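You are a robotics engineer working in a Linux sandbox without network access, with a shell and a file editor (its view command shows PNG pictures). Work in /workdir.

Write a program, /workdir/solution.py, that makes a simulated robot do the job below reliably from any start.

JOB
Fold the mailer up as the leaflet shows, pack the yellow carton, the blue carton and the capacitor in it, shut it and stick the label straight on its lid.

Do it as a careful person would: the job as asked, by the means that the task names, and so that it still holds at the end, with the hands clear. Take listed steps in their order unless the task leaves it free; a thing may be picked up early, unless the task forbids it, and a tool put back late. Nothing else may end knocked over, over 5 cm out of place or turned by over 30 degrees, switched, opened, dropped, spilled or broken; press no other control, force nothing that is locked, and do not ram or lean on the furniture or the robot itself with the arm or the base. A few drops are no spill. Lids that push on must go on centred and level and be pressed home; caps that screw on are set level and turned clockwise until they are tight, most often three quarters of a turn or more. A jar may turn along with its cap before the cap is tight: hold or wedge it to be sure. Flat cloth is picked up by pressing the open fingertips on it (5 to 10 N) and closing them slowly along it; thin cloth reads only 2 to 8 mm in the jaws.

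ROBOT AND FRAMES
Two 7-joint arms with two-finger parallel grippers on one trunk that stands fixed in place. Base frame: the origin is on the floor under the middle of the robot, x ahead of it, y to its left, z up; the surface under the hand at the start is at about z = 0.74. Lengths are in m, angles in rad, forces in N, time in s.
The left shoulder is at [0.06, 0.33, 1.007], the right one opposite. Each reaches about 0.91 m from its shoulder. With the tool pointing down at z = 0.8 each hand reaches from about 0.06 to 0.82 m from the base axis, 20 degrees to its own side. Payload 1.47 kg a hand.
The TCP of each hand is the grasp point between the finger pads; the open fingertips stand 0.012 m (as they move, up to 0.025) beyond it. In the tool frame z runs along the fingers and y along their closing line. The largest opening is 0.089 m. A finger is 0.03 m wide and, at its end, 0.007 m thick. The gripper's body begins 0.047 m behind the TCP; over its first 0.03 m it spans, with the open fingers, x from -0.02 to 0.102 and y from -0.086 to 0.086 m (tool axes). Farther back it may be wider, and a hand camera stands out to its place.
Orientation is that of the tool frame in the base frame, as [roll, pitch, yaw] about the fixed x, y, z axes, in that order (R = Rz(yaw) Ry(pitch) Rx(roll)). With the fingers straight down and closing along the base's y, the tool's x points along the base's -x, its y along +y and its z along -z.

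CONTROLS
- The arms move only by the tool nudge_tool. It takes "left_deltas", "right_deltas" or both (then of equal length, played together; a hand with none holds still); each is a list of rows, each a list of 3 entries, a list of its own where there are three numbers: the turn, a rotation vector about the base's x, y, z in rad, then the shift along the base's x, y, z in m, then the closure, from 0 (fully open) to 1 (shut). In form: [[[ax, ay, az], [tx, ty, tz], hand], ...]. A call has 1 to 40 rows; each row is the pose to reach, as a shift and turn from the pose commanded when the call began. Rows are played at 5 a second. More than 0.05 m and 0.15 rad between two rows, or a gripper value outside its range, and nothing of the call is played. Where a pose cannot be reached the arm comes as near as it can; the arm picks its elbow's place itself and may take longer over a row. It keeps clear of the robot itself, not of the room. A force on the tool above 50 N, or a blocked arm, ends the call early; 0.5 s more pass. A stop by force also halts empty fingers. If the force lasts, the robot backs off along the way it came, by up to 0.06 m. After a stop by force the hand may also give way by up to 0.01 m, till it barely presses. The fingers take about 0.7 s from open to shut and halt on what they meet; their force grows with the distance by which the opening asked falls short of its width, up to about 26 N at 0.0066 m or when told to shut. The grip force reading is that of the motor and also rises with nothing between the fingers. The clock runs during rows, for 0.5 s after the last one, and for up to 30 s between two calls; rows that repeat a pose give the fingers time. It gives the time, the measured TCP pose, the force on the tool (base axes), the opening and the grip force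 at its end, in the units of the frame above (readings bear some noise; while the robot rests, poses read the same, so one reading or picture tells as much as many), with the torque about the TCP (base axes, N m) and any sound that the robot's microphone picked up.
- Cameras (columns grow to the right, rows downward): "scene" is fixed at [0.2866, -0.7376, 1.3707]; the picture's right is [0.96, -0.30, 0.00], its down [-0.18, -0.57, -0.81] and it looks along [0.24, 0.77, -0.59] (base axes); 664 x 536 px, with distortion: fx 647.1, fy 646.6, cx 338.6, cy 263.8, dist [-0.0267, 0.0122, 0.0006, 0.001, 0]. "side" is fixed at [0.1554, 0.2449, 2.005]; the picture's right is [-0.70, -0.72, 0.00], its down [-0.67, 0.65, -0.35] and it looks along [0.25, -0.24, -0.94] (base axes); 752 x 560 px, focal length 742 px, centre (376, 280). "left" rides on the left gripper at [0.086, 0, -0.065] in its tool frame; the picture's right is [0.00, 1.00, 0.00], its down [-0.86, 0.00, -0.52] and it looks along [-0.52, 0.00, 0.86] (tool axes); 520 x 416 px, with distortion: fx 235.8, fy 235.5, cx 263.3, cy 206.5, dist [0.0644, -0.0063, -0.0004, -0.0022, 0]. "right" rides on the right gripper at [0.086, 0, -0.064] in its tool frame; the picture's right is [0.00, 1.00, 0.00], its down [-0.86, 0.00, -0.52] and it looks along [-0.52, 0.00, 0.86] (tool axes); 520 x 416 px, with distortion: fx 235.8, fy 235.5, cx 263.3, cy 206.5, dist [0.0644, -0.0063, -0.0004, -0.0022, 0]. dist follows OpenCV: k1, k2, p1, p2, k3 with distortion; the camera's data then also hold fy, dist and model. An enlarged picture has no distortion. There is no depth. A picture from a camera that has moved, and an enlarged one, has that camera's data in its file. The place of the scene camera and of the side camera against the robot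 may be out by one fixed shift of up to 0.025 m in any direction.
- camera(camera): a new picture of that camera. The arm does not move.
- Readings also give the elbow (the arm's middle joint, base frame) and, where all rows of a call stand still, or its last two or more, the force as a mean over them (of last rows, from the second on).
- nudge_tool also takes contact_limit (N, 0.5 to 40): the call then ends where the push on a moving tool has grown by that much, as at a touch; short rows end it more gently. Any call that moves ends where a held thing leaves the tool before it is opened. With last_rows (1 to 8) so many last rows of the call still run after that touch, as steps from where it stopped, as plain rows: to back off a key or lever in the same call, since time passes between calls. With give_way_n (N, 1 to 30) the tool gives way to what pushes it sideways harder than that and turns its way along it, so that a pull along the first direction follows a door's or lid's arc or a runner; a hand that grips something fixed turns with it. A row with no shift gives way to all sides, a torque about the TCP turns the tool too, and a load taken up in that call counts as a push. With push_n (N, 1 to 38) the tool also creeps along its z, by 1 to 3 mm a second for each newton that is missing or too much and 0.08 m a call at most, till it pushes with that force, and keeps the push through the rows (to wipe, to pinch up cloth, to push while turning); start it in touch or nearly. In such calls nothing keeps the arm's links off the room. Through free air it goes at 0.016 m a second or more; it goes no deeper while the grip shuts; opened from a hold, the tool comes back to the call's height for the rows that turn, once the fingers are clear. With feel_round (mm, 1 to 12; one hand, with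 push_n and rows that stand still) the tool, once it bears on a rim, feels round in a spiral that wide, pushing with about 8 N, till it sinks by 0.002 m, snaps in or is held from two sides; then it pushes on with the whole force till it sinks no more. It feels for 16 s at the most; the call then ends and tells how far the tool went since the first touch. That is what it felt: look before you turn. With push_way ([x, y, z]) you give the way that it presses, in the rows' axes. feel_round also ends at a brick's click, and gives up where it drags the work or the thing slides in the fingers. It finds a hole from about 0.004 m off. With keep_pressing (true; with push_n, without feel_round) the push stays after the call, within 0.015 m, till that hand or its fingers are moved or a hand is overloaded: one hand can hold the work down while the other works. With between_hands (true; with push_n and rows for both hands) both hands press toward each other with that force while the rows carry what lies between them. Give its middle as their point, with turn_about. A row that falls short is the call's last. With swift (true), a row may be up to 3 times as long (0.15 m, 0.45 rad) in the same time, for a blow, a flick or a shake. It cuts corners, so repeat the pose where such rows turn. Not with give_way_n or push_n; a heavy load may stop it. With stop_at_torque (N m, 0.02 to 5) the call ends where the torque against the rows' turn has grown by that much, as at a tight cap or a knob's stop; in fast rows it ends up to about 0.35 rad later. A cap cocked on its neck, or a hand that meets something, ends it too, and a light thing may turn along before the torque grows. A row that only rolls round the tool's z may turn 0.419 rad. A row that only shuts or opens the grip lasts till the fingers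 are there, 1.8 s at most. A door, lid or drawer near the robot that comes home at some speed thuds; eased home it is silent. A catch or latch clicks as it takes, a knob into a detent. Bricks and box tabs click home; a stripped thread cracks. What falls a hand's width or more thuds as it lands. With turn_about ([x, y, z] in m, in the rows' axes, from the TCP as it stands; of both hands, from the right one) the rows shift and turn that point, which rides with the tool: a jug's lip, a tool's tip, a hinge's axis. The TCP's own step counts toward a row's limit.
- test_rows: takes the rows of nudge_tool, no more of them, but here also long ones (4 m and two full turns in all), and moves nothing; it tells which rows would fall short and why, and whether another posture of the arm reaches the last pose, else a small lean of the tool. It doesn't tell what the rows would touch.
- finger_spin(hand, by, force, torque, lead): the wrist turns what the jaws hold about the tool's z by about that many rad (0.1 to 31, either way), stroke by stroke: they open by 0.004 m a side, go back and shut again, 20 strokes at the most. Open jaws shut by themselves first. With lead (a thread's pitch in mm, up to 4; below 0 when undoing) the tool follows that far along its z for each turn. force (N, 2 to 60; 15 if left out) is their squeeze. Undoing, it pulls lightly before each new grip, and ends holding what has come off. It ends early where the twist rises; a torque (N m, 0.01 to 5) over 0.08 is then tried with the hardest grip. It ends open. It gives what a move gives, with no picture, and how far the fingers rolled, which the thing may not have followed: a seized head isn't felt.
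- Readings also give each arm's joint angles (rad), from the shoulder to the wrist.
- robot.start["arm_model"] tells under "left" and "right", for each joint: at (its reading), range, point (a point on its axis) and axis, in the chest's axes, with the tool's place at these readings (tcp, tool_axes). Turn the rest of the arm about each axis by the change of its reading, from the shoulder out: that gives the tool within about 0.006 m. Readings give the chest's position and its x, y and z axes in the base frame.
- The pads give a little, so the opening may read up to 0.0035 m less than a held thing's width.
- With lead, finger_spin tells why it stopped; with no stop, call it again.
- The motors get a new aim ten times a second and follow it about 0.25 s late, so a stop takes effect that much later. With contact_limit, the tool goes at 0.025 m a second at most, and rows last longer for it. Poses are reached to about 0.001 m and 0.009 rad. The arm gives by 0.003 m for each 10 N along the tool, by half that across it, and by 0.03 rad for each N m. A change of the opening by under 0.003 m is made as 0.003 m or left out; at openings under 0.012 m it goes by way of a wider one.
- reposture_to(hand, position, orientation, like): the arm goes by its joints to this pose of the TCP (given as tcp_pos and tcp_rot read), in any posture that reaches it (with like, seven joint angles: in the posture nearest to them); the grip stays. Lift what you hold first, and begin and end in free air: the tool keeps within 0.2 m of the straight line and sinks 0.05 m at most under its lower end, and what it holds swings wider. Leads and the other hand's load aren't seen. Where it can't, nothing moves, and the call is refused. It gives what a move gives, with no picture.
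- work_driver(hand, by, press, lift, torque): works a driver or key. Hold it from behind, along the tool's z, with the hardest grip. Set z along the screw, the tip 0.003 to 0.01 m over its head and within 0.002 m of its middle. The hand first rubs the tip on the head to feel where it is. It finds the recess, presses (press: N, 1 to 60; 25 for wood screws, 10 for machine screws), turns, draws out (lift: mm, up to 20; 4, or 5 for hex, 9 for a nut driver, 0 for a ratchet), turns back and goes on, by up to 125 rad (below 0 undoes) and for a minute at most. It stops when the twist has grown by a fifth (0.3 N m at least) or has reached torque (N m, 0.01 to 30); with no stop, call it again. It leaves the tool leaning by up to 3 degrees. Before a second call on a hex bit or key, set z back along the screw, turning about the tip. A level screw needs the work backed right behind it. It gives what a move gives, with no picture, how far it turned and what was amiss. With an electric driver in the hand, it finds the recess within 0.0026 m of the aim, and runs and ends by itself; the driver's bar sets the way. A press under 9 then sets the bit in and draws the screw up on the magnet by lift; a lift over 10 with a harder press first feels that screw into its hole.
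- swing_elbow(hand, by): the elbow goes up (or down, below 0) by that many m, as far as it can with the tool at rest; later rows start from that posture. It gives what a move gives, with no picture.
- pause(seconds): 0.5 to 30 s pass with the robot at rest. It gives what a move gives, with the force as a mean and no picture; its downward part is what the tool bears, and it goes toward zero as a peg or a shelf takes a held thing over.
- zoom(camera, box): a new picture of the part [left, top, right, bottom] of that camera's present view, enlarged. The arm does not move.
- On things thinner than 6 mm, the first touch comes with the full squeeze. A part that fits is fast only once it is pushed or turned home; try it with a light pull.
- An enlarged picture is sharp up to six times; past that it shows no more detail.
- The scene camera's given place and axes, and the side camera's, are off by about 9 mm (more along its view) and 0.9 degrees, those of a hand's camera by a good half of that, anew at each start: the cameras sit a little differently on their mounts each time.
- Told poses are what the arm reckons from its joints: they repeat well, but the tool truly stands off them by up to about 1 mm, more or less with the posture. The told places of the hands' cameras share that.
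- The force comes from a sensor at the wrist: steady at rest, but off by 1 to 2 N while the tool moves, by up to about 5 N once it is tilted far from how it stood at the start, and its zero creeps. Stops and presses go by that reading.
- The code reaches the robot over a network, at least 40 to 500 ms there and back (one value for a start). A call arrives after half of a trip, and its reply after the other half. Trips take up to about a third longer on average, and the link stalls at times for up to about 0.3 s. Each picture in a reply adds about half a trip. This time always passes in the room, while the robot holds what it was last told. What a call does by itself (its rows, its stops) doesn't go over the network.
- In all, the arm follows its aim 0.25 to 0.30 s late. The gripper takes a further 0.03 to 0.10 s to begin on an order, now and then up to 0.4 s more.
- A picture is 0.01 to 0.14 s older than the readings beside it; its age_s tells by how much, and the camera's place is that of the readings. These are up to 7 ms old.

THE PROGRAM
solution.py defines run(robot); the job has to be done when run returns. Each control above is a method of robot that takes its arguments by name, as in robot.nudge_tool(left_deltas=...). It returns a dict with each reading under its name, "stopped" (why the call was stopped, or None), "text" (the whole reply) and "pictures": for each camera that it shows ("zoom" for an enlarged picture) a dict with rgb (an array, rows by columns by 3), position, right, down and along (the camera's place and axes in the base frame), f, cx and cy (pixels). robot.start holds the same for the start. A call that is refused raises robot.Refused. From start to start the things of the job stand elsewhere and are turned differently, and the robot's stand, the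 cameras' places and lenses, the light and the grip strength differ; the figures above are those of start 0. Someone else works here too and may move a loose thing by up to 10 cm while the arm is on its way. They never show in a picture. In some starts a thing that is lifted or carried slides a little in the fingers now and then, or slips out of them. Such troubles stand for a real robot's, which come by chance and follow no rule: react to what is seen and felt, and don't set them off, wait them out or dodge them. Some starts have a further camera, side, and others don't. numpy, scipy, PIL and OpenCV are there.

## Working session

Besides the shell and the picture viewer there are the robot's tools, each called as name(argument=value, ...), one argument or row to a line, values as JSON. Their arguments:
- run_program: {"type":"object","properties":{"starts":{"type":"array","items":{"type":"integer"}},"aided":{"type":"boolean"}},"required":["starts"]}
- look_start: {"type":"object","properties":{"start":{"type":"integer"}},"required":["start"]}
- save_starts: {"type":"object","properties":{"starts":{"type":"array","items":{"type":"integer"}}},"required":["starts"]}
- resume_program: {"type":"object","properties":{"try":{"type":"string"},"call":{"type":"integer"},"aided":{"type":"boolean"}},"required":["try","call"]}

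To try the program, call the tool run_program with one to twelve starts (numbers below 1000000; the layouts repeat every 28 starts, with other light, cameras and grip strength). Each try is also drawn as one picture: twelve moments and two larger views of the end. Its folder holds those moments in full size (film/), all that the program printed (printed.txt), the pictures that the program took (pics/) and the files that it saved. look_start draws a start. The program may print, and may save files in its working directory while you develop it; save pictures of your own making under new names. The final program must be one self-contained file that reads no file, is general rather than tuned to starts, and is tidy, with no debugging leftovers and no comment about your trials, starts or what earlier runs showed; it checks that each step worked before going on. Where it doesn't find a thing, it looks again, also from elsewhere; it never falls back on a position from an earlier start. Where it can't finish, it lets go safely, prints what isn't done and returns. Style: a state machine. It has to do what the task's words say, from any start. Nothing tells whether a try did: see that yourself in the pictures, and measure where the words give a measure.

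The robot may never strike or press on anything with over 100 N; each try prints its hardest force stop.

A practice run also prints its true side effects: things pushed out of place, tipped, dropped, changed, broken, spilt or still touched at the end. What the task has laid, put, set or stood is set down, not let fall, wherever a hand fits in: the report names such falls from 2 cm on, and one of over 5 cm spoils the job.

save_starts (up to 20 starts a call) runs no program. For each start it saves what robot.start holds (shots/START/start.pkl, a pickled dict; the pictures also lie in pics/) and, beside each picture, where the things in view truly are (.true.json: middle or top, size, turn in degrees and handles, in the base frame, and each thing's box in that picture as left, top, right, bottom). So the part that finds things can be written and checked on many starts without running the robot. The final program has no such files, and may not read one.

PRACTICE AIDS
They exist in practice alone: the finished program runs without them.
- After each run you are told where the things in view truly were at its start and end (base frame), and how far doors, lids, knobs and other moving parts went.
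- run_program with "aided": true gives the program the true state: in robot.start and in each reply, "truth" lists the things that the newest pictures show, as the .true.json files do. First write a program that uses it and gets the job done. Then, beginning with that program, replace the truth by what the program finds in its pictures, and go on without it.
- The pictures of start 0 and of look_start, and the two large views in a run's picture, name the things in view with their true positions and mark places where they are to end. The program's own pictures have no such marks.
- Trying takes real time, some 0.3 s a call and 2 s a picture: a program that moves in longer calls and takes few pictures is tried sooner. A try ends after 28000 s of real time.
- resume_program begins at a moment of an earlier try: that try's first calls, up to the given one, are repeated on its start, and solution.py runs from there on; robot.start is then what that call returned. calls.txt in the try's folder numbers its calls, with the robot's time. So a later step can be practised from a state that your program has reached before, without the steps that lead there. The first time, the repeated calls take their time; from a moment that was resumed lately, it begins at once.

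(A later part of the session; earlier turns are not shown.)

```bash
cd /workdir; sed -n 330,650p dev/job.py; cat dev/folds.py
```

```text
        v = 0.7 * lean - 10
        self.put_down(name, hand, carry(u, v, CARD + 0.5),
                      [carry(s * 175, v - 12, 27), carry(s * 150, v - 8, 80), carry(u, v, 80)])
        return hand

    def push_on(self, name, hand, goal):
        """Push an item along the mailer's floor with the shut fingers, from a place in which they fit."""
        frame = self.mailer.frame
        corners = frame.local(self.items[name].solids()[0])
        (u, v, _), half = corners.mean(0), np.ptp(corners[:, 0]) / 2
        way, v = np.sign(goal - u), np.clip(v - 2, -20, 6)
        start, end = np.clip(u - way * (half + 15), -50, 50), goal - way * (min(self.items[name].size[:2]) / 2 + 6.5)
        path = [frame.pose((a, v, z), FACING[hand], (0, -6 - max(v, 0))) for a, z in
                ((start, 45), (start, 14), (end, 14), (end - 5 * way, 15), (end - 5 * way, 45))]
        if self.arms.aim[hand].at[2] > TABLE_Z + 100:
            self.travel({hand: [path[0].moved(self.along(0, -25, 150))]})
        self.arms.move({hand: path[:2]}, step=15)
        self.arms.move({hand: path[2:]}, step=8)
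        self.items[name] = self.lying(name, *frame.world((goal, corners[:, 1].mean(), 0))[:2], self.items[name].frame.yaw)

    def look_inside(self, name, hand):
        """Measure an item that is believed to lie in the mailer. Gives its corners in the mailer's frame."""
        frame, item = self.mailer.frame, self.items[name]
        if self.arms.aim[hand].at[2] < TABLE_Z + 200:
            self.arms.move({hand: self.arms.aim[hand].moved(self.along(0, -15, 60))})
            self.rise(hand)
        self.view_from({hand: self.eyes.aimed(hand, frame.world((0, -8, 10)), self.along(SIDES[hand] * 8, -5, 0)[:2], 330,
                                              OUTWARD[hand] + frame.yaw, FULL_GAP)})
        views = [self.eyes.shoot(hand, self.mailer.solids()[:1], 70)]
        self.items[name], fit = fit_item(views, name, item, 8)
        if fit.support < 0.3:
            self.search(name, hand)
        return frame.local(self.items[name].solids()[0])

    def pack(self, name, goal):
        """Set an item down between the side walls, where the hand fits in, and push it on to its place."""
        self.release()
        hand, half = 'left', min(ITEMS[name][:2]) / 2
        if self.near_mailer(name, 60):
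            self.look_inside(name, hand)
        if not self.near_mailer(name, 0):
            hand = self.put_in(name, np.clip(goal, -23, 23))
            if abs(goal) > 23:
                self.push_on(name, hand, goal)
        for _ in range(3):
            corners = self.look_inside(name, hand)
            check(self.near_mailer(name, 0), f'the {name} is not in the mailer')
            if np.abs(corners[:, 0] - goal).max() < half + 5:
                break
            self.push_on(name, hand, goal)
        check((np.abs(corners[:, :2]) < (71, 46)).all(), f'the {name} lies in the way of a flap')

    def near_mailer(self, name, margin):
        return (np.abs(self.mailer.frame.local(self.items[name].frame.origin)[:2]) < np.add((HALF_U, HALF_V), margin)).all()

    # ------------------------------------------------------------ laying out
    def drag(self, stroke):
        arms = self.arms
        self.travel({hand: [within_reach(hand, path[0].moved(UP * 150)), path[0].moved(UP * 25), path[0].moved(UP * 3)]
                     for hand, path in stroke.items()})
        arms.move({hand: [pose.moved(UP * 3) for pose in path[:1] * 6 + path] for hand, path in stroke.items()},
                  step=20, dwell=2, push_n=9, push_way=[0, 0, -1])
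        arms.move({hand: [path[-1].moved(UP * 14), path[-1].moved(UP * 35)] for hand, path in stroke.items()})
        for hand in HANDS:
            arms.resync(hand)
        arms.move({hand: within_reach(hand, path[-1].moved(UP * 150)) for hand, path in stroke.items()})

    def align(self):
        """Clear the items out of the way and drag the blank, with both hands, to the place of work."""
        for _ in range(14):
            frame = self.mailer.frame
            there = np.linalg.norm(frame.origin - self.place.origin) < 9 and abs(wrap(frame.yaw - self.place.yaw)) < 3.5
            route = self.table.route(frame, frame if there else self.place, list(self.items.values()))
            taken = cells_of(BLANK, route) | cells_of(LOW_WORK, route[-1])
            in_the_way = [name for name, item in self.items.items() if distance_to(taken)[footprint([item])].min() < 12]
            if in_the_way:
                name = in_the_way[0]
                self.set_aside(name, self.fetch(name, False)[0], taken, self.items[name].frame.origin)
                continue
            if there:
                return
            stroke = self.table.stroke(route)
            self.drag(stroke)
            self.mailer = Mailer(Frame(*route[len(stroke['left']) - 1]))
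            self.look(slack=12)
        raise Setback('the blank does not come to the place of work')

    # ------------------------------------------------------------ folding
    def start_creases(self):
        """Lift the front edge by friction while the back wall is pinned, then get under the raised walls."""
        arms, box = self.arms, self.mailer
        self.release()
        self.hold, self.working = ('right', 'back'), ['front', 'back']
        self.pin('right', pin_pose(box, 'right', 30, 85, (20, 0)), 26)
        self.travel({'left': [edge_pose(box, 0, -8, 100), edge_pose(box, 0, -8, 8)]})
        idle, overlap = arms.force('left'), 5.4

        def push():
            return (idle - arms.force('left')) @ box.frame.axes[:, 1]

        arms.move({'left': [edge_pose(box, 0, -6, -0.3), edge_pose(box, 0, overlap, -0.3)]}, step=4, dwell=2)
        if abs(push() - 8) > 1.5:
            overlap += np.clip((8 - push()) / 1.4, -3, 6)
            arms.move({'left': edge_pose(box, 0, overlap, -0.3)}, step=4, dwell=2)
        check(push() > 4.5, 'the finger does not meet the front edge')

        def lifted(angle):
            return edge_pose(box, angle, overlap * (1 - 0.6 * sin(angle) ** 2))

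        arms.move({'left': [edge_pose(box, 0, overlap, z) for z in (1.5, 3, 5, 8, 8)] + [lifted(a) for a in range(10, 46, 5)]}, dwell=2)
        check(push() > 2, 'the front edge has slipped off the finger')
        arms.move({'left': [lifted(37), lifted(29), lifted(22), edge_pose(box, 22, -14),
                            ramp_pose(box, 25, 35), ramp_pose(box, 12, 25), ramp_pose(box, 12)]})
        arms.ease('right')
        pose = pin_pose(box, 'right', 50, -5, (20, -8))
        arms.move({'right': [arms.aim['right'].moved(UP * 35), pose.moved(UP * 40), pose.moved(UP * 1.5)]})
        arms.bear('right', 26)
        arms.move({'left': [ramp_pose(box, a) for a in (20, 30, 40, 50, 60, 70, 55, 40)]
                   + [ramp_pose(box, 40, 30), ramp_pose(box, 40, 30).moved(UP * 80)]})
        angles = self.look({'back': 15, 'front': 32})
        check(angles['back'] > 10 and angles['front'] > 20, 'the walls have not stayed up')
        box = self.mailer
        self.travel({'left': way_behind_lid(box, 'left', max(angles['back'] - 8, 6))})
        arms.move({'left': [lid_pose(box, 'left', a, min(a / 3, 10)) for a in range(15, 96, 10)] + [lid_pose(box, 'left', 85, 8),
                            lid_pose(box, 'left', 70, 4), lid_pose(box, 'left', 55)] + way_behind_lid(box, 'left', 35)[::-1]})
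        self.assume({'back': 42})

    def fold_back(self):
        """Card springs back by nearly half, so each fold is taken far over and held there."""
        arms = self.arms
        self.hold_side_panel()
        start = self.look({'back': self.mailer.angles['back']}, facing=True)['back']
        check(start > 14, 'the back wall lies too low to get under', redo='crease')
        box, top, self.working = self.mailer, 156 + 4 * (start > 60), ['back']
        self.travel({'left': way_behind_lid(box, 'left', max(start - 12, 6))})
        over = [lid_pose(box, 'left', a, np.clip((a - start) / 5, 0, 10)) for a in np.linspace(start - 5, 132, 11)]
        slide = [back_pose(box, 134, height) for height in (150, 125, 100, 75, 48)]
        arms.move({'left': over + slide + [back_pose(box, a, 48) for a in (140, 146, 151, top)]})
        arms.wait(8)
        arms.move({'left': [back_pose(box, 145, 48)] + slide[::-1] + over[-1:]
                   + [lid_pose(box, 'left', a, (a - 90) / 8) for a in range(125, 80, -10)] + way_behind_lid(box, 'left', 72)[::-1]})
        check(77 < self.look({'back': 86})['back'] < 105, 'the back wall does not stand upright')

    def fold_front(self):
        arms = self.arms
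        self.hold_side_panel()
        box, start, self.working = self.mailer, self.mailer.angles['front'], ['front']
        entry = front_pose(box, max(start - 12, 10)).moved(self.along(0, -25, 5))
        self.travel({'left': [entry.moved(UP * 90), entry]})
        arms.move({'left': [front_pose(box, a) for a in np.linspace(start, 146 + 5 * (start > 60), 12)]})
        arms.wait(6)
        arms.move({'left': [front_pose(box, a) for a in range(135, 60, -10)] + [front_pose(box, 65).moved(self.along(0, -10, 100))]})
        self.rest('left')
        self.release()
        check(75 < self.look({'front': 82})['front'] < 105, 'the front wall does not stand upright')

    def swing_flap(self, hand, pose_at, start, top, way_in):
        """Push a flap round from `start` to `top`, hold it there and let it come back."""
        entry = pose_at(start - 27)
        self.travel({hand: [entry.moved(self.along(*shift)) for shift in way_in] + [entry]})
        self.arms.move({hand: [pose_at(a) for a in np.linspace(start, top, 11)]})
        self.arms.wait(5)
        self.arms.move({hand: [pose_at(a) for a in np.linspace(top - 15, 60, 6)]
                        + [pose_at(60).moved(self.along(SIDES[hand] * u, v, z)) for u, v, z in ((40, 0, 15), (60, -25, 100))]})

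    def fold_ears(self, side):
        s = SIDES[side]
        self.hold_wall(OTHER[side], 'front')
        folded = {f'{side} {end} ear': 85 for end in ('back', 'front')}
        self.working = list(folded)
        for end in ('back', 'front'):
            self.swing_flap(side, lambda a: ear_pose(self.mailer, side, end, a), 0, 148, ((s * 35, 0, 110), (s * 35, 0, 30)))
        angles = self.look(folded)
        check(min(angles[name] for name in folded) > 42, 'an ear has not stayed in')
        self.assume(folded)

    def raise_side(self, side):
        """Tip the mailer to get a finger under the flat side, and bend that up until it stays off the table."""
        arms, s, other, outer = self.arms, SIDES[side], OTHER[side], side + ' outer'
        self.hold_wall(other, 'front')
        box, self.working = self.mailer, [outer]
        if box.angles[outer] > 20:
            return
        beside = box.frame.pose((s * 240, 0, 10), FACING[side], (s * 30, -6))
        self.travel({side: [beside.moved(UP * 130), beside.moved(UP * 60)]})
        arms.ease(other)
        level = arms.aim[other]
        arms.move({other: level.turned(self.along(0, -s * 8, 0), box.frame.world((-s * HALF_U, 0, 0))), side: beside}, step=15)
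        arms.move({side: beside.moved(self.along(-s * 40, 0, 0))})
        arms.move({other: level}, step=5)
        arms.bear(other, 12)
        path = [side_pose(box, side, a, 10) for a in (13, 25, 37, 49, 61, 73, 61, 49, 37, 25)]
        arms.move({side: path + [path[-1].moved(self.along(s * 45, 0, z)) for z in (0, 110)]})
        check(self.look({outer: 35}, slack=7, facing=True)[outer] > 20, 'the side has not stayed up')
        if np.linalg.norm(self.mailer.frame.origin - box.frame.origin) > 4:
            self.release()

    def roll_side(self, side):
        """Fold the side up and over the ears, and press its tab into the slot."""
        arms, s = self.arms, SIDES[side]
        locked = {f'{side} outer': 90, f'{side} top': 92, f'{side} inner': 88}
        self.hold_wall(OTHER[side], 'front')
        box, self.working, clicks = self.mailer, list(locked), arms.clicks
        way_in = way_behind_lid(box, side, 68)
        self.travel({side: way_in + [lid_pose(box, side, a) for a in (80, 90, 99, 90, 75)] + way_in[:0:-1]})
        rise = [side_pose(box, side, a, 10) for a in np.linspace(box.angles[side + ' outer'] - 12, 85, 6)]
        arms.move({side: [rise[0].moved(self.along(s * 45, 0, z)) for z in (110, 0)] + rise
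                   + [side_pose(box, side, 90, curl) for curl in (20, 35, 50, 65, 75)]})
        arms.move({side: roll_pose(box, side, -15, 102)}, dwell=2)
        arms.move({side: [roll_pose(box, side, *step) for step in ((0, 102), (12, 100), (22, 92), (35, 89), (50, 88.5))]}, step=10)
        arms.move({side: [straddle_pose(box, side, 58, 89, 22), straddle_pose(box, side, 60, 89, 11)]}, step=5)
        arms.move({side: [straddle_pose(box, side, 82.6, 82.6, z) for z in (11, 11, 11, 11, 8)]}, step=3, dwell=2)
        arms.move({side: straddle_pose(box, side, 70, 95, 9)}, dwell=2)
        arms.move({side: straddle_pose(box, side, 70, 95, 76)})
        for force in (14, 26):
            arms.move({side: [straddle_pose(box, side, 81, 81, z) for z in (76, 76, 76, 67)]})
            arms.bear(side, force)
            arms.ease(side)
            if arms.clicks > clicks:
                break
        arms.move({side: [straddle_pose(box, side, 81, 81, 95), straddle_pose(box, side, 120, 120, 160).moved(self.along(0, -30, 0))]})
        self.rest(side)
        self.release()
        self.assume({'front': 89, 'back': 89, f'{side} front ear': 90, f'{side} back ear': 90})
        angles = self.look(locked)
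        check(arms.clicks > clicks and angles[f'{side} outer'] > 80, 'the side wall has not locked')
        self.assume(locked)

    def fold_wing(self, side):
        s, wing = SIDES[side], side + ' wing'
        self.hold_wall(OTHER[side], 'side')
        self.working, before = [wing], self.mailer.frame
        self.swing_flap(side, lambda a: wing_pose(self.mailer, side, a), 0, 163, ((s * 50, 0, 70), (s * 50, 0, 0)))
        check(self.look({wing: 92})[wing] > 65 and abs(wrap(self.mailer.frame.yaw - before.yaw)) < 6, 'the wing has not stayed in')
        self.assume({wing: 92})

    def fold_tuck(self):
        arms = self.arms
        if self.mailer.angles['tuck'] > 35:
            return
        self.hold_rim()
        box, self.working = self.mailer, ['tuck']
        lid, tuck = box.angles['lid'], box.angles['tuck']
        pose = tuck_pose(box, lid, tuck, 50)
        self.travel({'left': [pose.moved(UP * 75 + self.along(-140, 0, 0)), pose.moved(-60 * pose.axes[:, 2]), pose]})
        arms.move({'left': pose.but(gap=0)})
        check(1.2 < arms.gap('left') < 6, 'the fingers are not on the tuck flap')
        arms.move({'left': [tuck_pose(box, -a / 9, a, 0) for a in np.linspace(tuck + 10, 90, 9)]})
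        arms.wait(4)
        arms.move({'left': [tuck_pose(box, 0, a, 0) for a in (75, 62, 50)]})
        pose = tuck_pose(box, 0, 50, 40)
        arms.move({'left': pose})
        arms.move({'left': [pose.moved(-50 * pose.axes[:, 2]), pose.moved(-50 * pose.axes[:, 2] + UP * 30)]})
        check(self.look({'tuck': 46})['tuck'] > 28, 'the tuck flap has not stayed bent')

    def shut_lid(self):
        """Pinch the tuck flap toward the lid, so that it passes inside the front wall as the lid comes down."""
        arms = self.arms
        self.working = ['lid', 'tuck']
        if self.mailer.angles['lid'] < 85:
            self.hold_rim()
            box = self.mailer
            lid, tuck = np.clip(box.angles['lid'], 0, 55), box.angles['tuck']
            entry = vee_pose(box, lid, tuck - 14, 40, FULL_GAP)
            self.travel({'left': [entry.moved(UP * 55 + self.along(-140, 0, 0)), entry.moved(UP * 55), entry]})
            arms.move({'left': [vee_pose(box, lid + 6 * k ** 0.5, tuck + (110 - tuck) * k, 40, FULL_GAP) for k in np.linspace(0.1, 1, 6)]})
            arms.move({'left': [vee_pose(box, lid + 8, 120, 38, 70), vee_pose(box, lid + 10, 128, 36)]}, dwell=2)
            down = [vee_pose(box, a, np.interp(a, [20, 50, 70], [128, 124, 112]), np.interp(a, [10, 30, 70], [36, 31, 25]))
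                    for a in np.linspace(lid + 15, 70, 8)]
            self.assume({'lid': 20, 'tuck': 70})
            check(not arms.attempt({'left': down}, contact_limit=16)[0], 'the lid has jammed', redo='right wing')
            arms.move({'left': [shutting_pose(box, 72, 72, 45), shutting_pose(box, 74, 74)]}, step=12, dwell=2)
            arms.ease('right')
            arms.move({'right': arms.aim['right'].moved(self.along(20, -30, 20))})
            self.release()
            arms.attempt({'left': [shutting_pose(box, lid, 80) for lid in (80, 86, 93, 98)]}, step=12, dwell=4, contact_limit=20)
            arms.move({'left': arms.aim['left'].moved(UP * 120)})
        self.assume({'lid': 88, 'tuck': 88})
        check(self.look({'lid': 90})['lid'] > 85, 'the lid has not stayed shut')

    # ------------------------------------------------------------ the label
    def stick_label(self):
        arms, pitch = self.arms, 22
        self.look_at_label()
        feeder = self.label.frame

        def take(v, z, gap):
            return label_pose(feeder, pitch, v, z, gap)

        self.travel({'right': [feeder.pose((0, -60, 150), 0, gap=24), take(-70, 40, 24), take(-50, 6, 24)]})
        arms.move({'right': take(-22, 0, 24)}, step=15)
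        arms.move({'right': [take(-22, 1, 12), take(-22, 3, 0)]}, dwell=3)
        arms.move({'right': [take(-21, 10, 0), take(-19, 25, 0), take(-30, 60, 0)]}, carrying=True, step=4)
        goal = Frame(*self.mailer.frame.world((20, 0, 0))[:2], self.mailer.frame.yaw, TABLE_Z + 62)

        def lay(v, z, gap=0):
            return label_pose(goal, pitch, v, z, gap)

        arms.move({'right': lay(-22, 73)}, carrying=True, step=24)
        arms.move({'right': lay(-22, 9)}, carrying=True, step=6)
        press = [goal.pose((0, v, 1), OUTWARD['left']) for v in (20, 0, -25)]
        self.pin('left', press[0], 8)
        arms.move({'right': lay(-22, 13, 10)}, dwell=3)
        arms.move({'right': lay(-50, 14, 10)}, step=3)
        arms.move({'right': [lay(-70, 28, 10), lay(-110, 90, 10)]}, step=15)
        self.rest('right')
        for pose in press[1:]:
            arms.ease('left')
            arms.move({'left': [arms.aim['left'].moved(UP * 15), pose.moved(UP * 15), pose]})
            arms.bear('left', 8)
        self.back_out('left')
        self.view_from({'left': self.eyes.aimed('left', goal.origin, (0, 0), 230, OUTWARD['left'] + goal.yaw, FULL_GAP)})
        label = Item(goal, self.label.size)
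        self.label, fit = fit_item([self.eyes.shoot('left', label.solids(), 110)], 'label', label, 5)
        self.rest('left')


def run(robot):
    Job(robot).run()


# ---------------------------------------------------------------- hand poses for folding
# Spins in the mailer's frame: the hand's camera toward the robot, or on the hand's own side.
FACING = {'left': -90.0, 'right': 270.0}
OUTWARD = {'left': 180.0, 'right': 0.0}
FINGERTIP = [(x, y, 0) for x in (-15, 15) for y in (-6.5, 6.5)]


def touching(box, panel, flat, spin, lean, points=FINGERTIP, centre=(0, 0, 0)):
    """The pose with the foremost of these points of the shut fingers on a panel's outer face."""
    inward = box.frame.axes @ box.inward(panel)
    pose = box.frame.pose(box.place(panel, [*flat, 0.0]), spin, lean, 0, centre)
    return pose.moved(-inward * ((np.array(points) - centre) @ pose.axes.T @ inward).max())


def pin_pose(box, hand, u, v, lean):
    return box.frame.pose((u, v, CARD), FACING[hand], lean, 0, (0, -6.5 * SIDES[hand], 0))


def rim_pose(box):
    """The right hand's shut fingers on the front wall's top edge."""
    return box.frame.pose((62, -52.5, 61), FACING['right'], (16, -18), 0, (-8, -6.5, 0))


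def edge_pose(box, angle, overlap, lift=0.0):
    """The left hand's near pad against the front edge, which it raises round the back crease."""
    reach = 2 * HALF_V + WALL - overlap
    return box.frame.pose((-40, HALF_V - reach * cos(angle), reach * sin(angle) + lift),
                          OUTWARD['left'], (0, -4), FULL_GAP, (0, -FULL_GAP / 2, 0))


def ramp_pose(box, angle, back_off=0.0):
    """The same pad, leaning, as a ramp under the front wall."""
    return box.frame.pose((-40, -HALF_V - 42 * cos(angle) - back_off, 42 * sin(angle)),
                          OUTWARD['left'], (0, -45), FULL_GAP, (0, -FULL_GAP / 2, 0))


def lid_pose(box, hand, back, lid=0.0, u=70.0):
    """A finger that reaches in from the side behind the tuck flap, and so turns the back wall."""
    s = SIDES[hand]
    return touching(box.folded({'back': back, 'lid': lid, 'tuck': 2}), 'tuck', (s * u, HALF_V + 175), FACING[hand],
                    (s * 45, -5), [(15, 6.5, 0), (15, -6.5, 0), (15, s * 9, -22)], (15, s * 9, -22))


def way_behind_lid(box, hand, back):
    beside = lid_pose(box, hand, back, u=115)
    return [beside.moved(box.frame.axes @ (SIDES[hand] * 45, 0, 85)), beside, lid_pose(box, hand, back)]


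def back_pose(box, back, height):
    """The left hand on the outside of the back wall or the lid, at this distance from the back crease."""
    w = np.clip((height - 50) / 125, 0, 1)
    panel = 'back' if height < WALL else 'lid' if height < WALL + LID else 'tuck'
    return touching(box.folded({'back': back, 'lid': 10 * w, 'tuck': 2 * w}), panel, (-55 - 15 * w, HALF_V + height),
                    FACING['left'], (-15 - 30 * w, 10 - 15 * w), [(15, 6.5, 0), (15, -6.5, 0), (15, -9, -22)],
                    (15, -9 * w, -22 * w))


def front_pose(box, angle):
    return touching(box.folded({'front': angle}), 'front', (30, -HALF_V - 44), FACING['left'], (-10, -15), centre=(-15, 0, 0))


def wall_pose(box, hand, wall):
    """Open fingers on both sides of the front wall, or of the side wall next to the hand."""
    s = SIDES[hand]
    if wall == 'side':
        return box.frame.pose((s * 82.5, -19, 41), FACING[hand], (0, -21), 34)
    at = box.folded({'front': 88}).place('front', (s * 45, -HALF_V - 34, CARD / 2))
    return box.frame.pose(at, OUTWARD[hand], (s * 20, -2), 40)


def ear_pose(box, side, end, angle):
    s, name = SIDES[side], f'{side} {end} ear'
    if end == 'back':
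        lean = s * np.interp(angle, [45, 100, 150], [35, 25, 15]), np.interp(angle, [20, 100, 150], [0, -12, -15])
        flat = s * (EAR_U + np.interp(angle, [45, 90], [40, 34])), HALF_V + 11
    else:
        lean = s * np.interp(angle, [0, 100, 150], [20, 22, 15]), 0
        flat = s * (EAR_U + 34), -HALF_V - 11
    return touching(box.folded({name: angle}), name, flat, FACING[side], lean)


def side_pose(box, side, outer, curl):
    """Shut fingers on the inner wall's back, with the side raised by `outer` and curled over by `curl`."""
    s, reach, lean = SIDES[side], np.interp(outer, [35, 65], [52, 44]), np.interp(curl, [20, 75], [30, 0])
    box = box.folded({side + ' outer': outer, side + ' top': curl / 2, side + ' inner': curl / 2})
    return touching(box, side + ' inner', (s * (151.4 + reach), 0), FACING[side], (s * lean, -6))


def straddle_pose(box, side, inside, outside, z):
    """Fingers astride a side wall, their pads at these distances from the mailer's middle."""
    return box.frame.pose((SIDES[side] * (inside + outside) / 2, 0, z), FACING[side], (0, -6), outside - inside)


def roll_pose(box, side, dip, outside):
    """Astride the side wall, the inner finger on the inner wall, which hangs by `dip` below the level."""
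    return straddle_pose(box, side, 79.3 - 44 * cos(dip) - 1.5 * sin(dip), outside, 62.1 - 44 * sin(dip) + 1.5 * cos(dip))


def wing_pose(box, side, angle):
    s, name = SIDES[side], side + ' wing'
    lean = s * np.interp(angle, [45, 100, 160], [35, 28, 20]), np.interp(angle, [20, 100, 160], [0, -15, -28])
    box = box.folded({name: angle, 'lid': box.angles['lid'] + np.interp(angle, [0, 90, 160], [6, 0, -8])})
    return touching(box, name, (s * (WING_U + 33), 145.4), FACING[side], lean)


def tuck_pose(box, lid, tuck, gap):
    """The left hand's fingers on both sides of the tuck flap."""
    at = box.folded({'lid': lid, 'tuck': tuck}).place('tuck', (-30, 235.2, CARD / 2))
    return box.frame.pose(at, OUTWARD['left'], (0, 1 - lid - tuck), gap)


def vee_pose(box, lid, tuck, reach, gap=None):
    """The left hand's near fingertip on the tuck flap, `reach` from its crease, and the far one on the lid."""
    box = box.folded({'lid': lid, 'tuck': tuck})
    near = box.place('tuck', (-38, 210.2 + reach, 0)) + [0, 7 * (lid + tuck < 91), 0]
    lean = max(0.0, lid + tuck / 2 - 90)
    across, normal = np.array([0, cos(lean), sin(lean)]), box.inward('lid')
    if gap is None:
        gap = min(FULL_GAP, (box.place('lid', (-38, 110.4, 0)) - near) @ normal / (across @ normal))
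    return box.frame.pose(near + across * gap / 2 - 2 * UP, OUTWARD['left'], (0, -lean), gap)


def shutting_pose(box, lid, reach, gap=FULL_GAP):
    """The left hand's far fingertip on the lid, `reach` from its crease."""
    at = box.folded({'lid': lid}).place('lid', (-38, 110.4 + reach, 0))
    return box.frame.pose(at - [0, gap / 2, 2], OUTWARD['left'], (0, 0), gap)


def label_pose(frame, pitch, v, z, gap):
    """The right hand's fingers above and below the near end of a label that lies at this frame."""
    return frame.pose((0, v, z), OUTWARD['right'], (0, pitch - 90), gap)
```

```bash
cd /workdir; cat dev/model.py dev/vision.py
```

```text
# ---------------------------------------------------------------- the mailer
# Its frame: u along the base's long side, v from the front wall to the lid, z up.
CARD = 3.0
HALF_U, HALF_V, WALL = 85.8, 51.6, 59.0
EAR_U, WING_U, LID, TUCK = 82.4, 74.7, 99.8, 52.6


def both_halves(half):
    return half + [(-u, v) for u, v in reversed(half)]


def make_panels():
    """name: (parent, a point of the crease, the way the panel lies from it, its flat outline)"""
    ear = [(82.4, 54.6), (125.6, 54.7), (129.9, 58.9), (129.9, 92.7), (105.3, 107.0), (82.4, 108.5)]
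    wing = [(74.7, 112.8), (82.0, 113.9), (92.8, 118.3), (106.6, 129.8), (117.6, 144.2), (124.8, 155.7),
            (125.0, 186.0), (74.7, 204.0)]
    tuck = [(70.1, 210.2), (70.1, 242.6), (67.6, 250.6), (64.1, 256.2), (57.0, 261.0), (49.9, 262.8)]
    panels = {
        'base': (None, (0, 0), (0, 1), both_halves([(85.8, -51.6), (85.8, 51.6)])),
        'front': ('base', (0, -51.6), (0, -1), both_halves([(83.0, -110.6), (83.0, -51.6)])),
        'back': ('base', (0, 51.6), (0, 1), both_halves([(83.0, 51.6), (83.0, 110.4)])),
        'lid': ('back', (0, 110.4), (0, 1), both_halves([(75.3, 110.4), (75.3, 210.2)])),
        'tuck': ('lid', (0, 210.2), (0, 1), both_halves(tuck))}
    for side, s in SIDES.items():
        for name, parent, u, outline in (
                ('front ear', 'front', EAR_U, [(a, -b) for a, b in ear]),
                ('back ear', 'back', EAR_U, ear),
                ('wing', 'lid', WING_U, wing),
                ('outer', 'base', HALF_U, [(85.8, -53.1), (144.9, -53.1), (144.9, 53.1), (85.8, 53.1)]),
                ('top', side + ' outer', 144.9, [(144.9, -49.1), (151.4, -48.8), (151.4, 48.8), (144.9, 49.1)]),
                ('inner', side + ' top', 151.4, [(151.4, -48.8), (208.9, -46.0), (208.9, 46.0), (151.4, 48.8)])):
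            panels[f'{side} {name}'] = (parent, (s * u, 0), (s, 0), [(s * a, b) for a, b in outline])
    return panels


def prism(outline, height):
    return np.array([(u, v, z) for z in (0.0, height) for u, v in outline])


def rectangle(length, width, u=0.0, v=0.0):
    return [(u + a * length / 2, v + b * width / 2) for a, b in ((1, 1), (-1, 1), (-1, -1), (1, -1))]


PANELS = make_panels()
SLABS = {name: prism(panel[3], CARD) for name, panel in PANELS.items()}


def panel_placements(angles):
    """For each panel, the turn and shift that take its points from the flat blank to these folds."""
    placed = {'base': (np.eye(3), np.zeros(3))}
    for name, (parent, crease, way, _) in PANELS.items():
        if parent:
            crease = np.array([*crease, CARD / 2])
            fold = turn(angles.get(name, 0.0) * np.array([way[1], -way[0], 0.0]))
            axes, shift = placed[parent]
            placed[name] = axes @ fold, shift + axes @ (crease - fold @ crease)
    return placed


class Mailer:
    """Where the mailer lies and how far each of its creases is folded."""

    def __init__(self, frame, angles=()):
        self.frame = frame
        self.angles = {name: 0.0 for name in PANELS if name != 'base'}
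        self.angles.update(angles)

    def folded(self, changes):
        return Mailer(self.frame, {**self.angles, **changes})

    def place(self, panel, flat):
        """A point of the flat blank, in the mailer's frame as it is folded now."""
        axes, shift = panel_placements(self.angles)[panel]
        return np.asarray(flat, float) @ axes.T + shift

    def inward(self, panel):
        """The way a panel moves when it is folded further."""
        return panel_placements(self.angles)[panel][0][:, 2]

    def springy(self):
        """The creases that may sag or creep: of what has left the table and is not held by a rolled side."""
        if self.angles['left outer'] > 80:
            return ['lid', 'tuck', 'left wing', 'right wing']
        raised = []
        for name, (parent, *_) in PANELS.items():
            if parent in raised or name in ('front', 'back') and self.angles[name] > 8:
                raised.append(name)
        return raised

    def solids(self):
        return [self.frame.world(SLABS[name] @ axes.T + shift)
                for name, (axes, shift) in panel_placements(self.angles).items()]


# ---------------------------------------------------------------- the other things
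ITEMS = {'yellow carton': (58.0, 36.0, 18.0), 'blue carton': (40.0, 40.0, 17.0), 'capacitor': (47.0, 30.0, 19.0)}
LABEL, LABEL_HEIGHT = rectangle(50.0, 68.0), 75.5
FEEDER = rectangle(120.0, 118.0, 0.0, 48.0)
PACK_LEAN = 10.0


class Item:
    """A cuboid; its size is the extent along its frame's axes."""

    def __init__(self, frame, size):
        self.frame, self.size = frame, size

    def solids(self):
        return [self.frame.world(prism(rectangle(*self.size[:2]), self.size[2]))]


# ---------------------------------------------------------------- pictures
CAMERA_SLACK = np.array([5.0, 5.0, 8.0, 0.8, 0.8, 0.8])
CELL = 4.0
GRID = np.stack(np.meshgrid(np.arange(100, 1000, CELL), np.arange(-700, 800, CELL), indexing='ij'), axis=-1)
IN_REACH = (np.abs(GRID - [520, 0]) < [370, 620]).all(2)


def hand_solids(pose, own):
    """Boxes round a hand, a little too large; `own` leaves out what lies behind the hand's own camera."""
    half = pose.gap / 2
    boxes = [(-22, 22, half + 18, -25, tip_reach(pose.gap) + 5), (-25, 25, half + 56, -70, -22)]
    if not own:
        boxes += [(-58, 42, half + 56, -160, -50), (30, 106, 22, -100, -52), (-60, 60, 60, -330, -150)]
    return [pose.tcp + np.array([(x, y, z) for x in (x0, x1) for y in (-w, w) for z in (z0, z1)]) @ pose.axes.T
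            for x0, x1, w, z0, z1 in boxes]


def paint(polygons, shape):
    """A mask of the convex hulls of these point sets, given as (column, row)."""
    mask = np.zeros(shape, np.uint8)
    for points in polygons:
        cv2.fillConvexPoly(mask, cv2.convexHull(np.round(np.clip(points, -9e3, 9e3) * 16).astype(np.int32)), 1, shift=4)
    return mask


def sample(image, points, outside=0.0):
    points = np.asarray(points, np.float32)
    return cv2.remap(image, points[..., 0], points[..., 1], cv2.INTER_LINEAR, borderValue=outside)


def disc(radius):
    return cv2.getStructuringElement(cv2.MORPH_ELLIPSE, (2 * int(radius) + 1,) * 2)


def ramp(value, low, high):
    return np.clip((value - low) / (high - low), 0, 1).astype(np.float32)


class View:
    """A picture from a hand's camera, balanced so that the table is grey and of brightness 1."""

    def __init__(self, shot, hand, poses, error):
        self.hand, self.poses = hand, poses
        self.told = 1000 * np.array(shot['position']), np.array([shot[k] for k in ('right', 'down', 'along')]).T
        self.f, self.centre = shot['f'], np.array([shot['cx'], shot['cy']])
        rgb = cv2.GaussianBlur(shot['rgb'].astype(np.float32), (0, 0), 0.7) + 6
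        self.shape = rgb.shape[:2]
        pixels = rgb[::5, ::5].reshape(-1, 3)
        pixels = pixels[pixels[:, 1] > np.median(pixels[:, 1]) / 2]
        hues, grey = np.log(pixels[:, [0, 2]] / pixels[:, 1:2]), np.zeros(2)
        for width in (0.12, 0.09, 0.07, 0.05, 0.04, 0.04):
            weight = np.exp(-np.minimum(((hues - grey) ** 2).sum(1) / width ** 2, 50))
            grey = weight @ hues / weight.sum()
        rgb /= np.exp([grey[0], 0, grey[1]]) * np.median(pixels[weight >= 0.3 * weight.max(), 1])
        self.bright, self.warm = rgb.mean(2), np.log(rgb[..., 0] / rgb[..., 2])
        self.green = np.log(rgb[..., 1] ** 2 / (rgb[..., 0] * rgb[..., 2]))
        self.correct(error)

    def correct(self, error):
        """Take in how the camera sits off its told place, and mask the hands."""
        self.error = error
        hands = [self.project(s) for hand, pose in self.poses.items() for s in hand_solids(pose, hand == self.hand)
                 if self.to_camera(s)[:, 2].max() > 20]
        self.seen = 1 - paint(hands, self.shape).astype(np.float32)

    def to_camera(self, points, error=None):
        error = self.error if error is None else error
        return ((points - self.told[0]) @ self.told[1] - error[:3]) @ turn(error[3:])

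    def project(self, points, error=None):
        p = self.to_camera(points, error)
        return self.centre + self.f * p[..., :2] / np.maximum(p[..., 2:], 10)

    def tint(self, thing):
        """How much each pixel looks like that thing, from 0 to 1."""
        if thing == 'mailer':
            return ramp(self.warm, 0.02, 0.23) * ramp(self.warm, 0.52, 0.42)
        if thing == 'label':
            white = cv2.morphologyEx(self.bright, cv2.MORPH_CLOSE, disc(3))
            return ramp(white, 1.0, 1.45) * ramp(self.warm, 0.25, 0.1)
        if thing == 'capacitor':
            dark = cv2.morphologyEx(self.bright, cv2.MORPH_OPEN, disc(3))
            return ramp(dark, 0.9, 0.5) * ramp(self.warm, -0.35, -0.2) * ramp(self.warm, 0.22, 0.1)
        mask = ramp(self.warm, 0.28, 0.55) if thing == 'yellow carton' else ramp(self.warm, -0.1, -0.5)
        return cv2.morphologyEx(mask, cv2.MORPH_CLOSE, disc(2))

    def ground(self, image, height):
        """An image laid on the table's grid at this height, and how well the view sees each cell."""
        points = np.dstack([GRID, np.full(GRID.shape[:2], TABLE_Z + height)])
        rays, pixels = points - self.told[0], self.project(points)
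        steep = (rays[..., 2] ** 2 / (rays ** 2).sum(2)) ** 2
        return sample(image, pixels), (sample(self.seen, pixels) > 0.99) * steep


def mosaic(views, images, height):
    layers = [view.ground(image, height) for view, image in zip(views, images)]
    weight = sum(w for _, w in layers)
    return (sum(image * w for image, w in layers) / np.maximum(weight, 1e-6)).astype(np.float32), weight > 0


def best_match(score, kernel_at, yaws, allowed=True):
    """The place and turn at which a kernel, given for each turn, fits a map of the table best."""
    best = -np.inf, None
    for yaw in yaws:
        match = cv2.filter2D(score, -1, kernel_at(yaw).astype(np.float32), borderType=cv2.BORDER_CONSTANT)
        match = np.where(allowed, match, -9)
        cell = np.unravel_index(match.argmax(), match.shape)
        if match[cell] > best[0]:
            best = match[cell], Frame(*GRID[cell], yaw)
    return best


def stamp(outlines, yaw, radius):
    """A square mask of outlines, turned round its middle, in the cells of the table's grid."""
    middle = int(radius / CELL)
    return paint([(np.array(o) @ yaw_matrix(yaw)[:2, :2].T)[:, ::-1] / CELL + middle for o in outlines],
                 (2 * middle + 1,) * 2)


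def contrast_kernel(outlines, yaw, radius, ring_weight):
    inside = stamp(outlines, yaw, radius)
    ring = cv2.dilate(inside, disc(6)) - cv2.dilate(inside, disc(3))
    return inside / inside.sum() - ring_weight * ring / ring.sum()


class Fit:
    """Fits convex solids to the silhouette that a thing has in some views.

    image_of(values) gives, for each view, the solids' corners in the picture. The values start at
    `start` and are believed to lie within about `slack` of it.
    """

    def __init__(self, thing, views, image_of, start, slack):
        self.views, self.image_of = views, image_of
        self.tints = [view.tint(thing) for view in views]
        self.gains = [cv2.resize((2 * tint - 1) * view.seen, None, fx=0.5, fy=0.5, interpolation=cv2.INTER_AREA)
                      for view, tint in zip(views, self.tints)]
        self.start, self.slack = np.array(start, float), np.array(slack, float)
        self.values, self.support = self.start.copy(), 0.0

    def overlap(self, values):
        area = sum(cv2.mean(gain, mask)[0] * cv2.countNonZero(mask)
                   for gain, solids in zip(self.gains, self.image_of(values))
                   for mask in [paint([s / 2 - 0.25 for s in solids], gain.shape)])
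        return area - 30 * (((values - self.start) / self.slack) ** 2).sum()

    def roam(self):
        """Search widely over the first two values, for each of several choices of the third."""
        found = []
        for third in range(-3, 4):
            steps = np.array([(i, j, third) for i in range(-5, 6) for j in range(-5, 6)])
            self.values = max(self.start + np.pad(steps, ((0, 0), (0, len(self.start) - 3))) * self.slack, key=self.overlap)
            found.append(self.scan((0.3, 0.15)).values)
        self.values = max(found, key=self.overlap)
        return self.scan((0.5, 0.2, 0.1))

    def scan(self, steps=(1.0, 0.5)):
        """Search along one value after the other for the best overlap of areas."""
        for step in steps:
            for k in np.argsort(-self.slack):
                trials = np.tile(self.values, (13, 1))
                trials[:, k] += np.linspace(-3, 3, 13) * step * self.slack[k]
                self.values = max(trials, key=self.overlap)
        return self

    @staticmethod
    def rim(view, tint, solids, search):
        """Points on the model's silhouette, and how far outside each the picture's own edge lies."""
        corners, mask = np.vstack(solids), paint(solids, view.shape).astype(np.float32)
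        offsets = np.cumsum([0] + [len(s) for s in solids])
        hulls = [cv2.convexHull(s.astype(np.float32), returnPoints=False)[:, 0] + k for s, k in zip(solids, offsets)]
        i, j = np.concatenate(hulls), np.concatenate([np.roll(hull, -1) for hull in hulls])
        along = corners[j] - corners[i]
        length = np.linalg.norm(along, axis=1)
        count = np.minimum(length // 4, 200).astype(int)
        edge = np.repeat(np.arange(len(i)), count)
        share = (np.arange(len(edge)) - np.repeat(np.cumsum(count) - count, count) + 0.5) / count[edge]
        normal = along[edge, ::-1] * [1, -1] / length[edge, None]
        point = corners[i[edge]] + along[edge] * share[:, None]
        if not len(edge):
            return i[edge], j[edge], share, normal, point, share, share > 0
        steps = np.arange(-search - 4, search + 4.1, 0.5)
        line = point[:, None] + normal[:, None] * steps[:, None]
        free = sample(mask, point[:, None] + normal[:, None] * np.array([[2.0], [4.0], [7.0]])).max(1) < 0.3
        free &= sample(view.seen, line[:, np.abs(steps) <= 5]).min(1) > 0.99
        profile = cv2.GaussianBlur(sample(tint, line), (11, 1), 1.6)
        drop = (profile[:, :-6] - profile[:, 6:])[:, 4:-4]
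        peak = np.argmax((drop * (1 - 0.3 * (steps[7:-7] / search) ** 2))[:, 1:-1], axis=1) + 1
        a, b, c = (drop[np.arange(len(peak)), peak + k] for k in (-1, 0, 1))
        offset = steps[7:-7][peak] + np.clip(0.25 * (a - c) / np.minimum(a - 2 * b + c, -1e-6), -0.5, 0.5)
        return tuple(x[free] for x in (i[edge], j[edge], share, normal, point, offset, b > 0.25))

    def refine(self, searches=(12, 8, 5, 3, 3)):
        """Gauss-Newton steps on the distances between the model's edges and the picture's."""
        for search in searches:
            now = self.image_of(self.values)
            nudged = [self.image_of(self.values + 0.05 * step) for step in np.eye(len(self.values))]
            rows, offsets, totals = [], [], []
            for k, (view, tint) in enumerate(zip(self.views, self.tints)):
                i, j, share, normal, _, offset, found = self.rim(view, tint, now[k], search)
                rate = (np.array([np.vstack(n[k]) for n in nudged]) - np.vstack(now[k])) / 0.05
                rate = rate[:, i] * (1 - share[:, None]) + rate[:, j] * share[:, None]
                rows.append((rate * normal).sum(2).T[found])
                offsets.append(offset[found])
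                totals.append(max(len(found), 30))
            cuts = np.cumsum([len(o) for o in offsets[:-1]], dtype=int)
            rows, offsets = np.vstack(rows), np.concatenate(offsets)
            step, prior = np.zeros(len(self.values)), np.diag(self.slack ** -2)
            for width in search * np.array([1.0, 0.5, 0.3, 0.3]):
                weight = 0.5 / (1 + ((offsets - rows @ step) / width) ** 2) ** 2
                spread = np.linalg.inv((rows.T * weight) @ rows + prior)
                step = spread @ (rows.T @ (weight * offsets) + prior @ (self.start - self.values))
            self.values = self.values + step
        close = np.split(np.abs(offsets - rows @ step) < 2, cuts)
        self.support = min(part.sum() / total for part, total in zip(close, totals))
        return self


def frame_values(frame):
    return [frame.origin[0], frame.origin[1], frame.yaw]


def fit_mailer(views, mailer, slack, creases=()):
    """The mailer as the views show it. `slack` is for its place and turn; `creases` gives one for each fold."""
    creases = dict(creases)

    def shape(values):
        return Mailer(Frame(*values[:3]), {**mailer.angles, **dict(zip(creases, values[3:]))})

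    def image_of(values):
        solids = shape(values).solids()
        cuts = np.cumsum([len(s) for s in solids[:-1]])
        return [np.split(view.project(np.vstack(solids)), cuts) for view in views]

    fit = Fit('mailer', views, image_of, frame_values(mailer.frame) + [mailer.angles[name] for name in creases],
              [slack, slack, slack / 2, *creases.values()])
    (fit.roam() if slack > 20 else fit.scan()).refine()
    return shape(fit.values), fit


def fit_item(views, name, item, slack):
    def shape(values):
        return Item(Frame(*values, item.frame.origin[2]), item.size)

    fit = Fit(name, views, lambda values: [[view.project(shape(values).solids()[0])] for view in views],
              frame_values(item.frame), [slack, slack, 2 * slack]).scan((1.0, 0.5, 0.25)).refine()
    return shape(fit.values), fit


def calibrate(views, mailer):
    """How the hands' cameras sit off their told places, found from views of the flat blank."""
    def image_of(values):
        solids = Mailer(Frame(*values[:3])).solids()
        cuts = np.cumsum([len(s) for s in solids[:-1]])
        errors = dict(zip(HANDS, values[3:].reshape(2, 6)))
        return [np.split(view.project(np.vstack(solids), errors[view.hand]), cuts) for view in views]

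    fit = Fit('mailer', views, image_of, frame_values(mailer.frame) + [0] * 12, [10, 10, 5, *CAMERA_SLACK, *CAMERA_SLACK])
    fit.refine((16, 12, 8, 5, 3, 3))
    return Mailer(Frame(*fit.values[:3])), dict(zip(HANDS, fit.values[3:].reshape(2, 6))), fit


def find_blank(views):
    card, _ = mosaic(views, [view.tint('mailer') for view in views], CARD)
    outlines = [panel[3] for panel in PANELS.values()]
    score, frame = best_match(card, lambda yaw: contrast_kernel(outlines, yaw, 300, 1.0), range(-180, 180, 6))
    return score, Mailer(frame)


def find_item(views, name, allowed):
    size = ITEMS[name]
    tint, _ = mosaic(views, [view.tint(name) for view in views], 0.6 * size[2])
    score, frame = best_match(tint, lambda yaw: contrast_kernel([rectangle(*size[:2])], yaw, 64, 2.0),
                              range(0, 180, 15), allowed)
    return score, Item(frame, size)


def find_label(views):
    """The label is a white patch that sticks out over the front of the dark feeder."""
    bright, known = mosaic(views, [view.bright for view in views], LABEL_HEIGHT)

    def kernel(yaw):
        label = stamp([LABEL], yaw, 140)
        feeder = stamp([FEEDER], yaw, 140) * (1 - cv2.dilate(label, disc(2)))
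        return label / label.sum() - feeder / feeder.sum()

    score, frame = best_match(np.where(known, np.clip(bright, 0.6, 1.5) - 1, 0).astype(np.float32), kernel, range(-180, 180, 8))
    return score, Item(Frame(*frame_values(frame), TABLE_Z + LABEL_HEIGHT), (50.0, 68.0, 0.0))


def find_table_edge(views, nearest_thing):
    """The table's near edge: the long straight step in brightness or colour across the robot's front."""
    steps = []
    for view in views:
        layers = [view.ground(image, 0.0) for image in (np.log(view.bright), 2 * view.warm)]
        seen = cv2.erode((layers[0][1] > 0).astype(np.uint8), disc(2)) > 0
        seen &= np.abs(GRID[..., 1]) < 450
        step = sum(np.abs(np.gradient(cv2.blur(image, (5, 1)), axis=0)) for image, _ in layers)
        steps.append([np.percentile(row[ok], 35) if ok.sum() > 100 else 0.0 for row, ok in zip(step, seen)])
    strength = np.max(steps, axis=0) * (GRID[:, 0, 0] < nearest_thing)
    if strength.max() < 0.03:
        return GRID[np.nonzero(strength)[0].min(), 0, 0]
    return GRID[np.nonzero(strength > 0.3 * strength.max())[0].max(), 0, 0] - CELL


def find_clutter(views, things):
    """Cells of the table that no view shows to be bare, or to be covered by one of these solids only."""
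    bare = np.zeros(GRID.shape[:2], bool)
    for view in views:
        level = cv2.GaussianBlur(np.log(view.bright), (0, 0), 0.8)
        slope = np.hypot(*np.gradient(level))
        hue = cv2.GaussianBlur(np.dstack([view.warm, view.green]), (0, 0), 1.5)
        odd = (slope > 0.03) | (np.linalg.norm(hue, axis=2) > 0.12) | (view.bright < 0.5)
        known = cv2.dilate(paint([view.project(solid) for solid in things], view.shape), disc(5))
        odd, weight = view.ground((odd & (known == 0) & (view.seen > 0)).astype(np.float32), 0.0)
        odd = cv2.morphologyEx((odd > 0.5).astype(np.uint8), cv2.MORPH_CLOSE, disc(7))
        bare |= (odd == 0) & (weight > 0.08)
    return ~bare


class Eyes:
    """Takes pictures with the hands' cameras."""

    def __init__(self, robot, arms):
        self.robot, self.arms = robot, arms
        self.errors = {hand: np.zeros(6) for hand in HANDS}
        self.mounts = {}
        for hand in HANDS:
            shot, pose = robot.camera(camera=hand)['pictures'][hand], arms.measured(hand)
            self.mounts[hand] = ((1000 * np.array(shot['position']) - pose.tcp) @ pose.axes,
                                 pose.axes.T @ np.array([shot[k] for k in ('right', 'down', 'along')]).T,
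                                 shot['f'], np.array([shot['cx'], shot['cy']]), np.array(shot['rgb'].shape[1::-1]))

    def aimed(self, hand, target, tilt, distance, spin, gap=0.0):
        """The pose in which the camera looks at a target, past the fingers, from `tilt` off the vertical."""
        place, axes = self.mounts[hand][:2]
        ray = unit(axes[:, 2] - 0.2 * axes[:, 1])
        lean = np.asarray(tilt) + np.degrees(np.arcsin(ray[0])) * np.array([cos(spin), sin(spin)])
        return Pose(target, spin, lean, gap, place + distance * ray - UP * tip_reach(gap)).about((0, 0, 0))

    def shoot(self, hand, solids=None, margin=30.0):
        """A picture, enlarged to show these solids with a margin round them."""
        place, axes, f, centre, size = self.mounts[hand]
        poses = {h: self.arms.measured(h) for h in HANDS}
        low, high = np.zeros(2), size
        if solids is not None:
            points = ((np.vstack(solids) - poses[hand].tcp) @ poses[hand].axes - place) @ axes
            depth = np.maximum(points[:, 2:], 50)
            pixels, border = centre + f * points[:, :2] / depth, f * margin / depth
            low = np.clip((pixels - border).min(0), 0, size - 90)
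            high = np.clip((pixels + border).max(0), low + 90, size)
        shot = self.robot.zoom(camera=hand, box=[int(x) for x in (*low, *high)])['pictures']['zoom']
        return View(shot, hand, poses, self.errors[hand])
```

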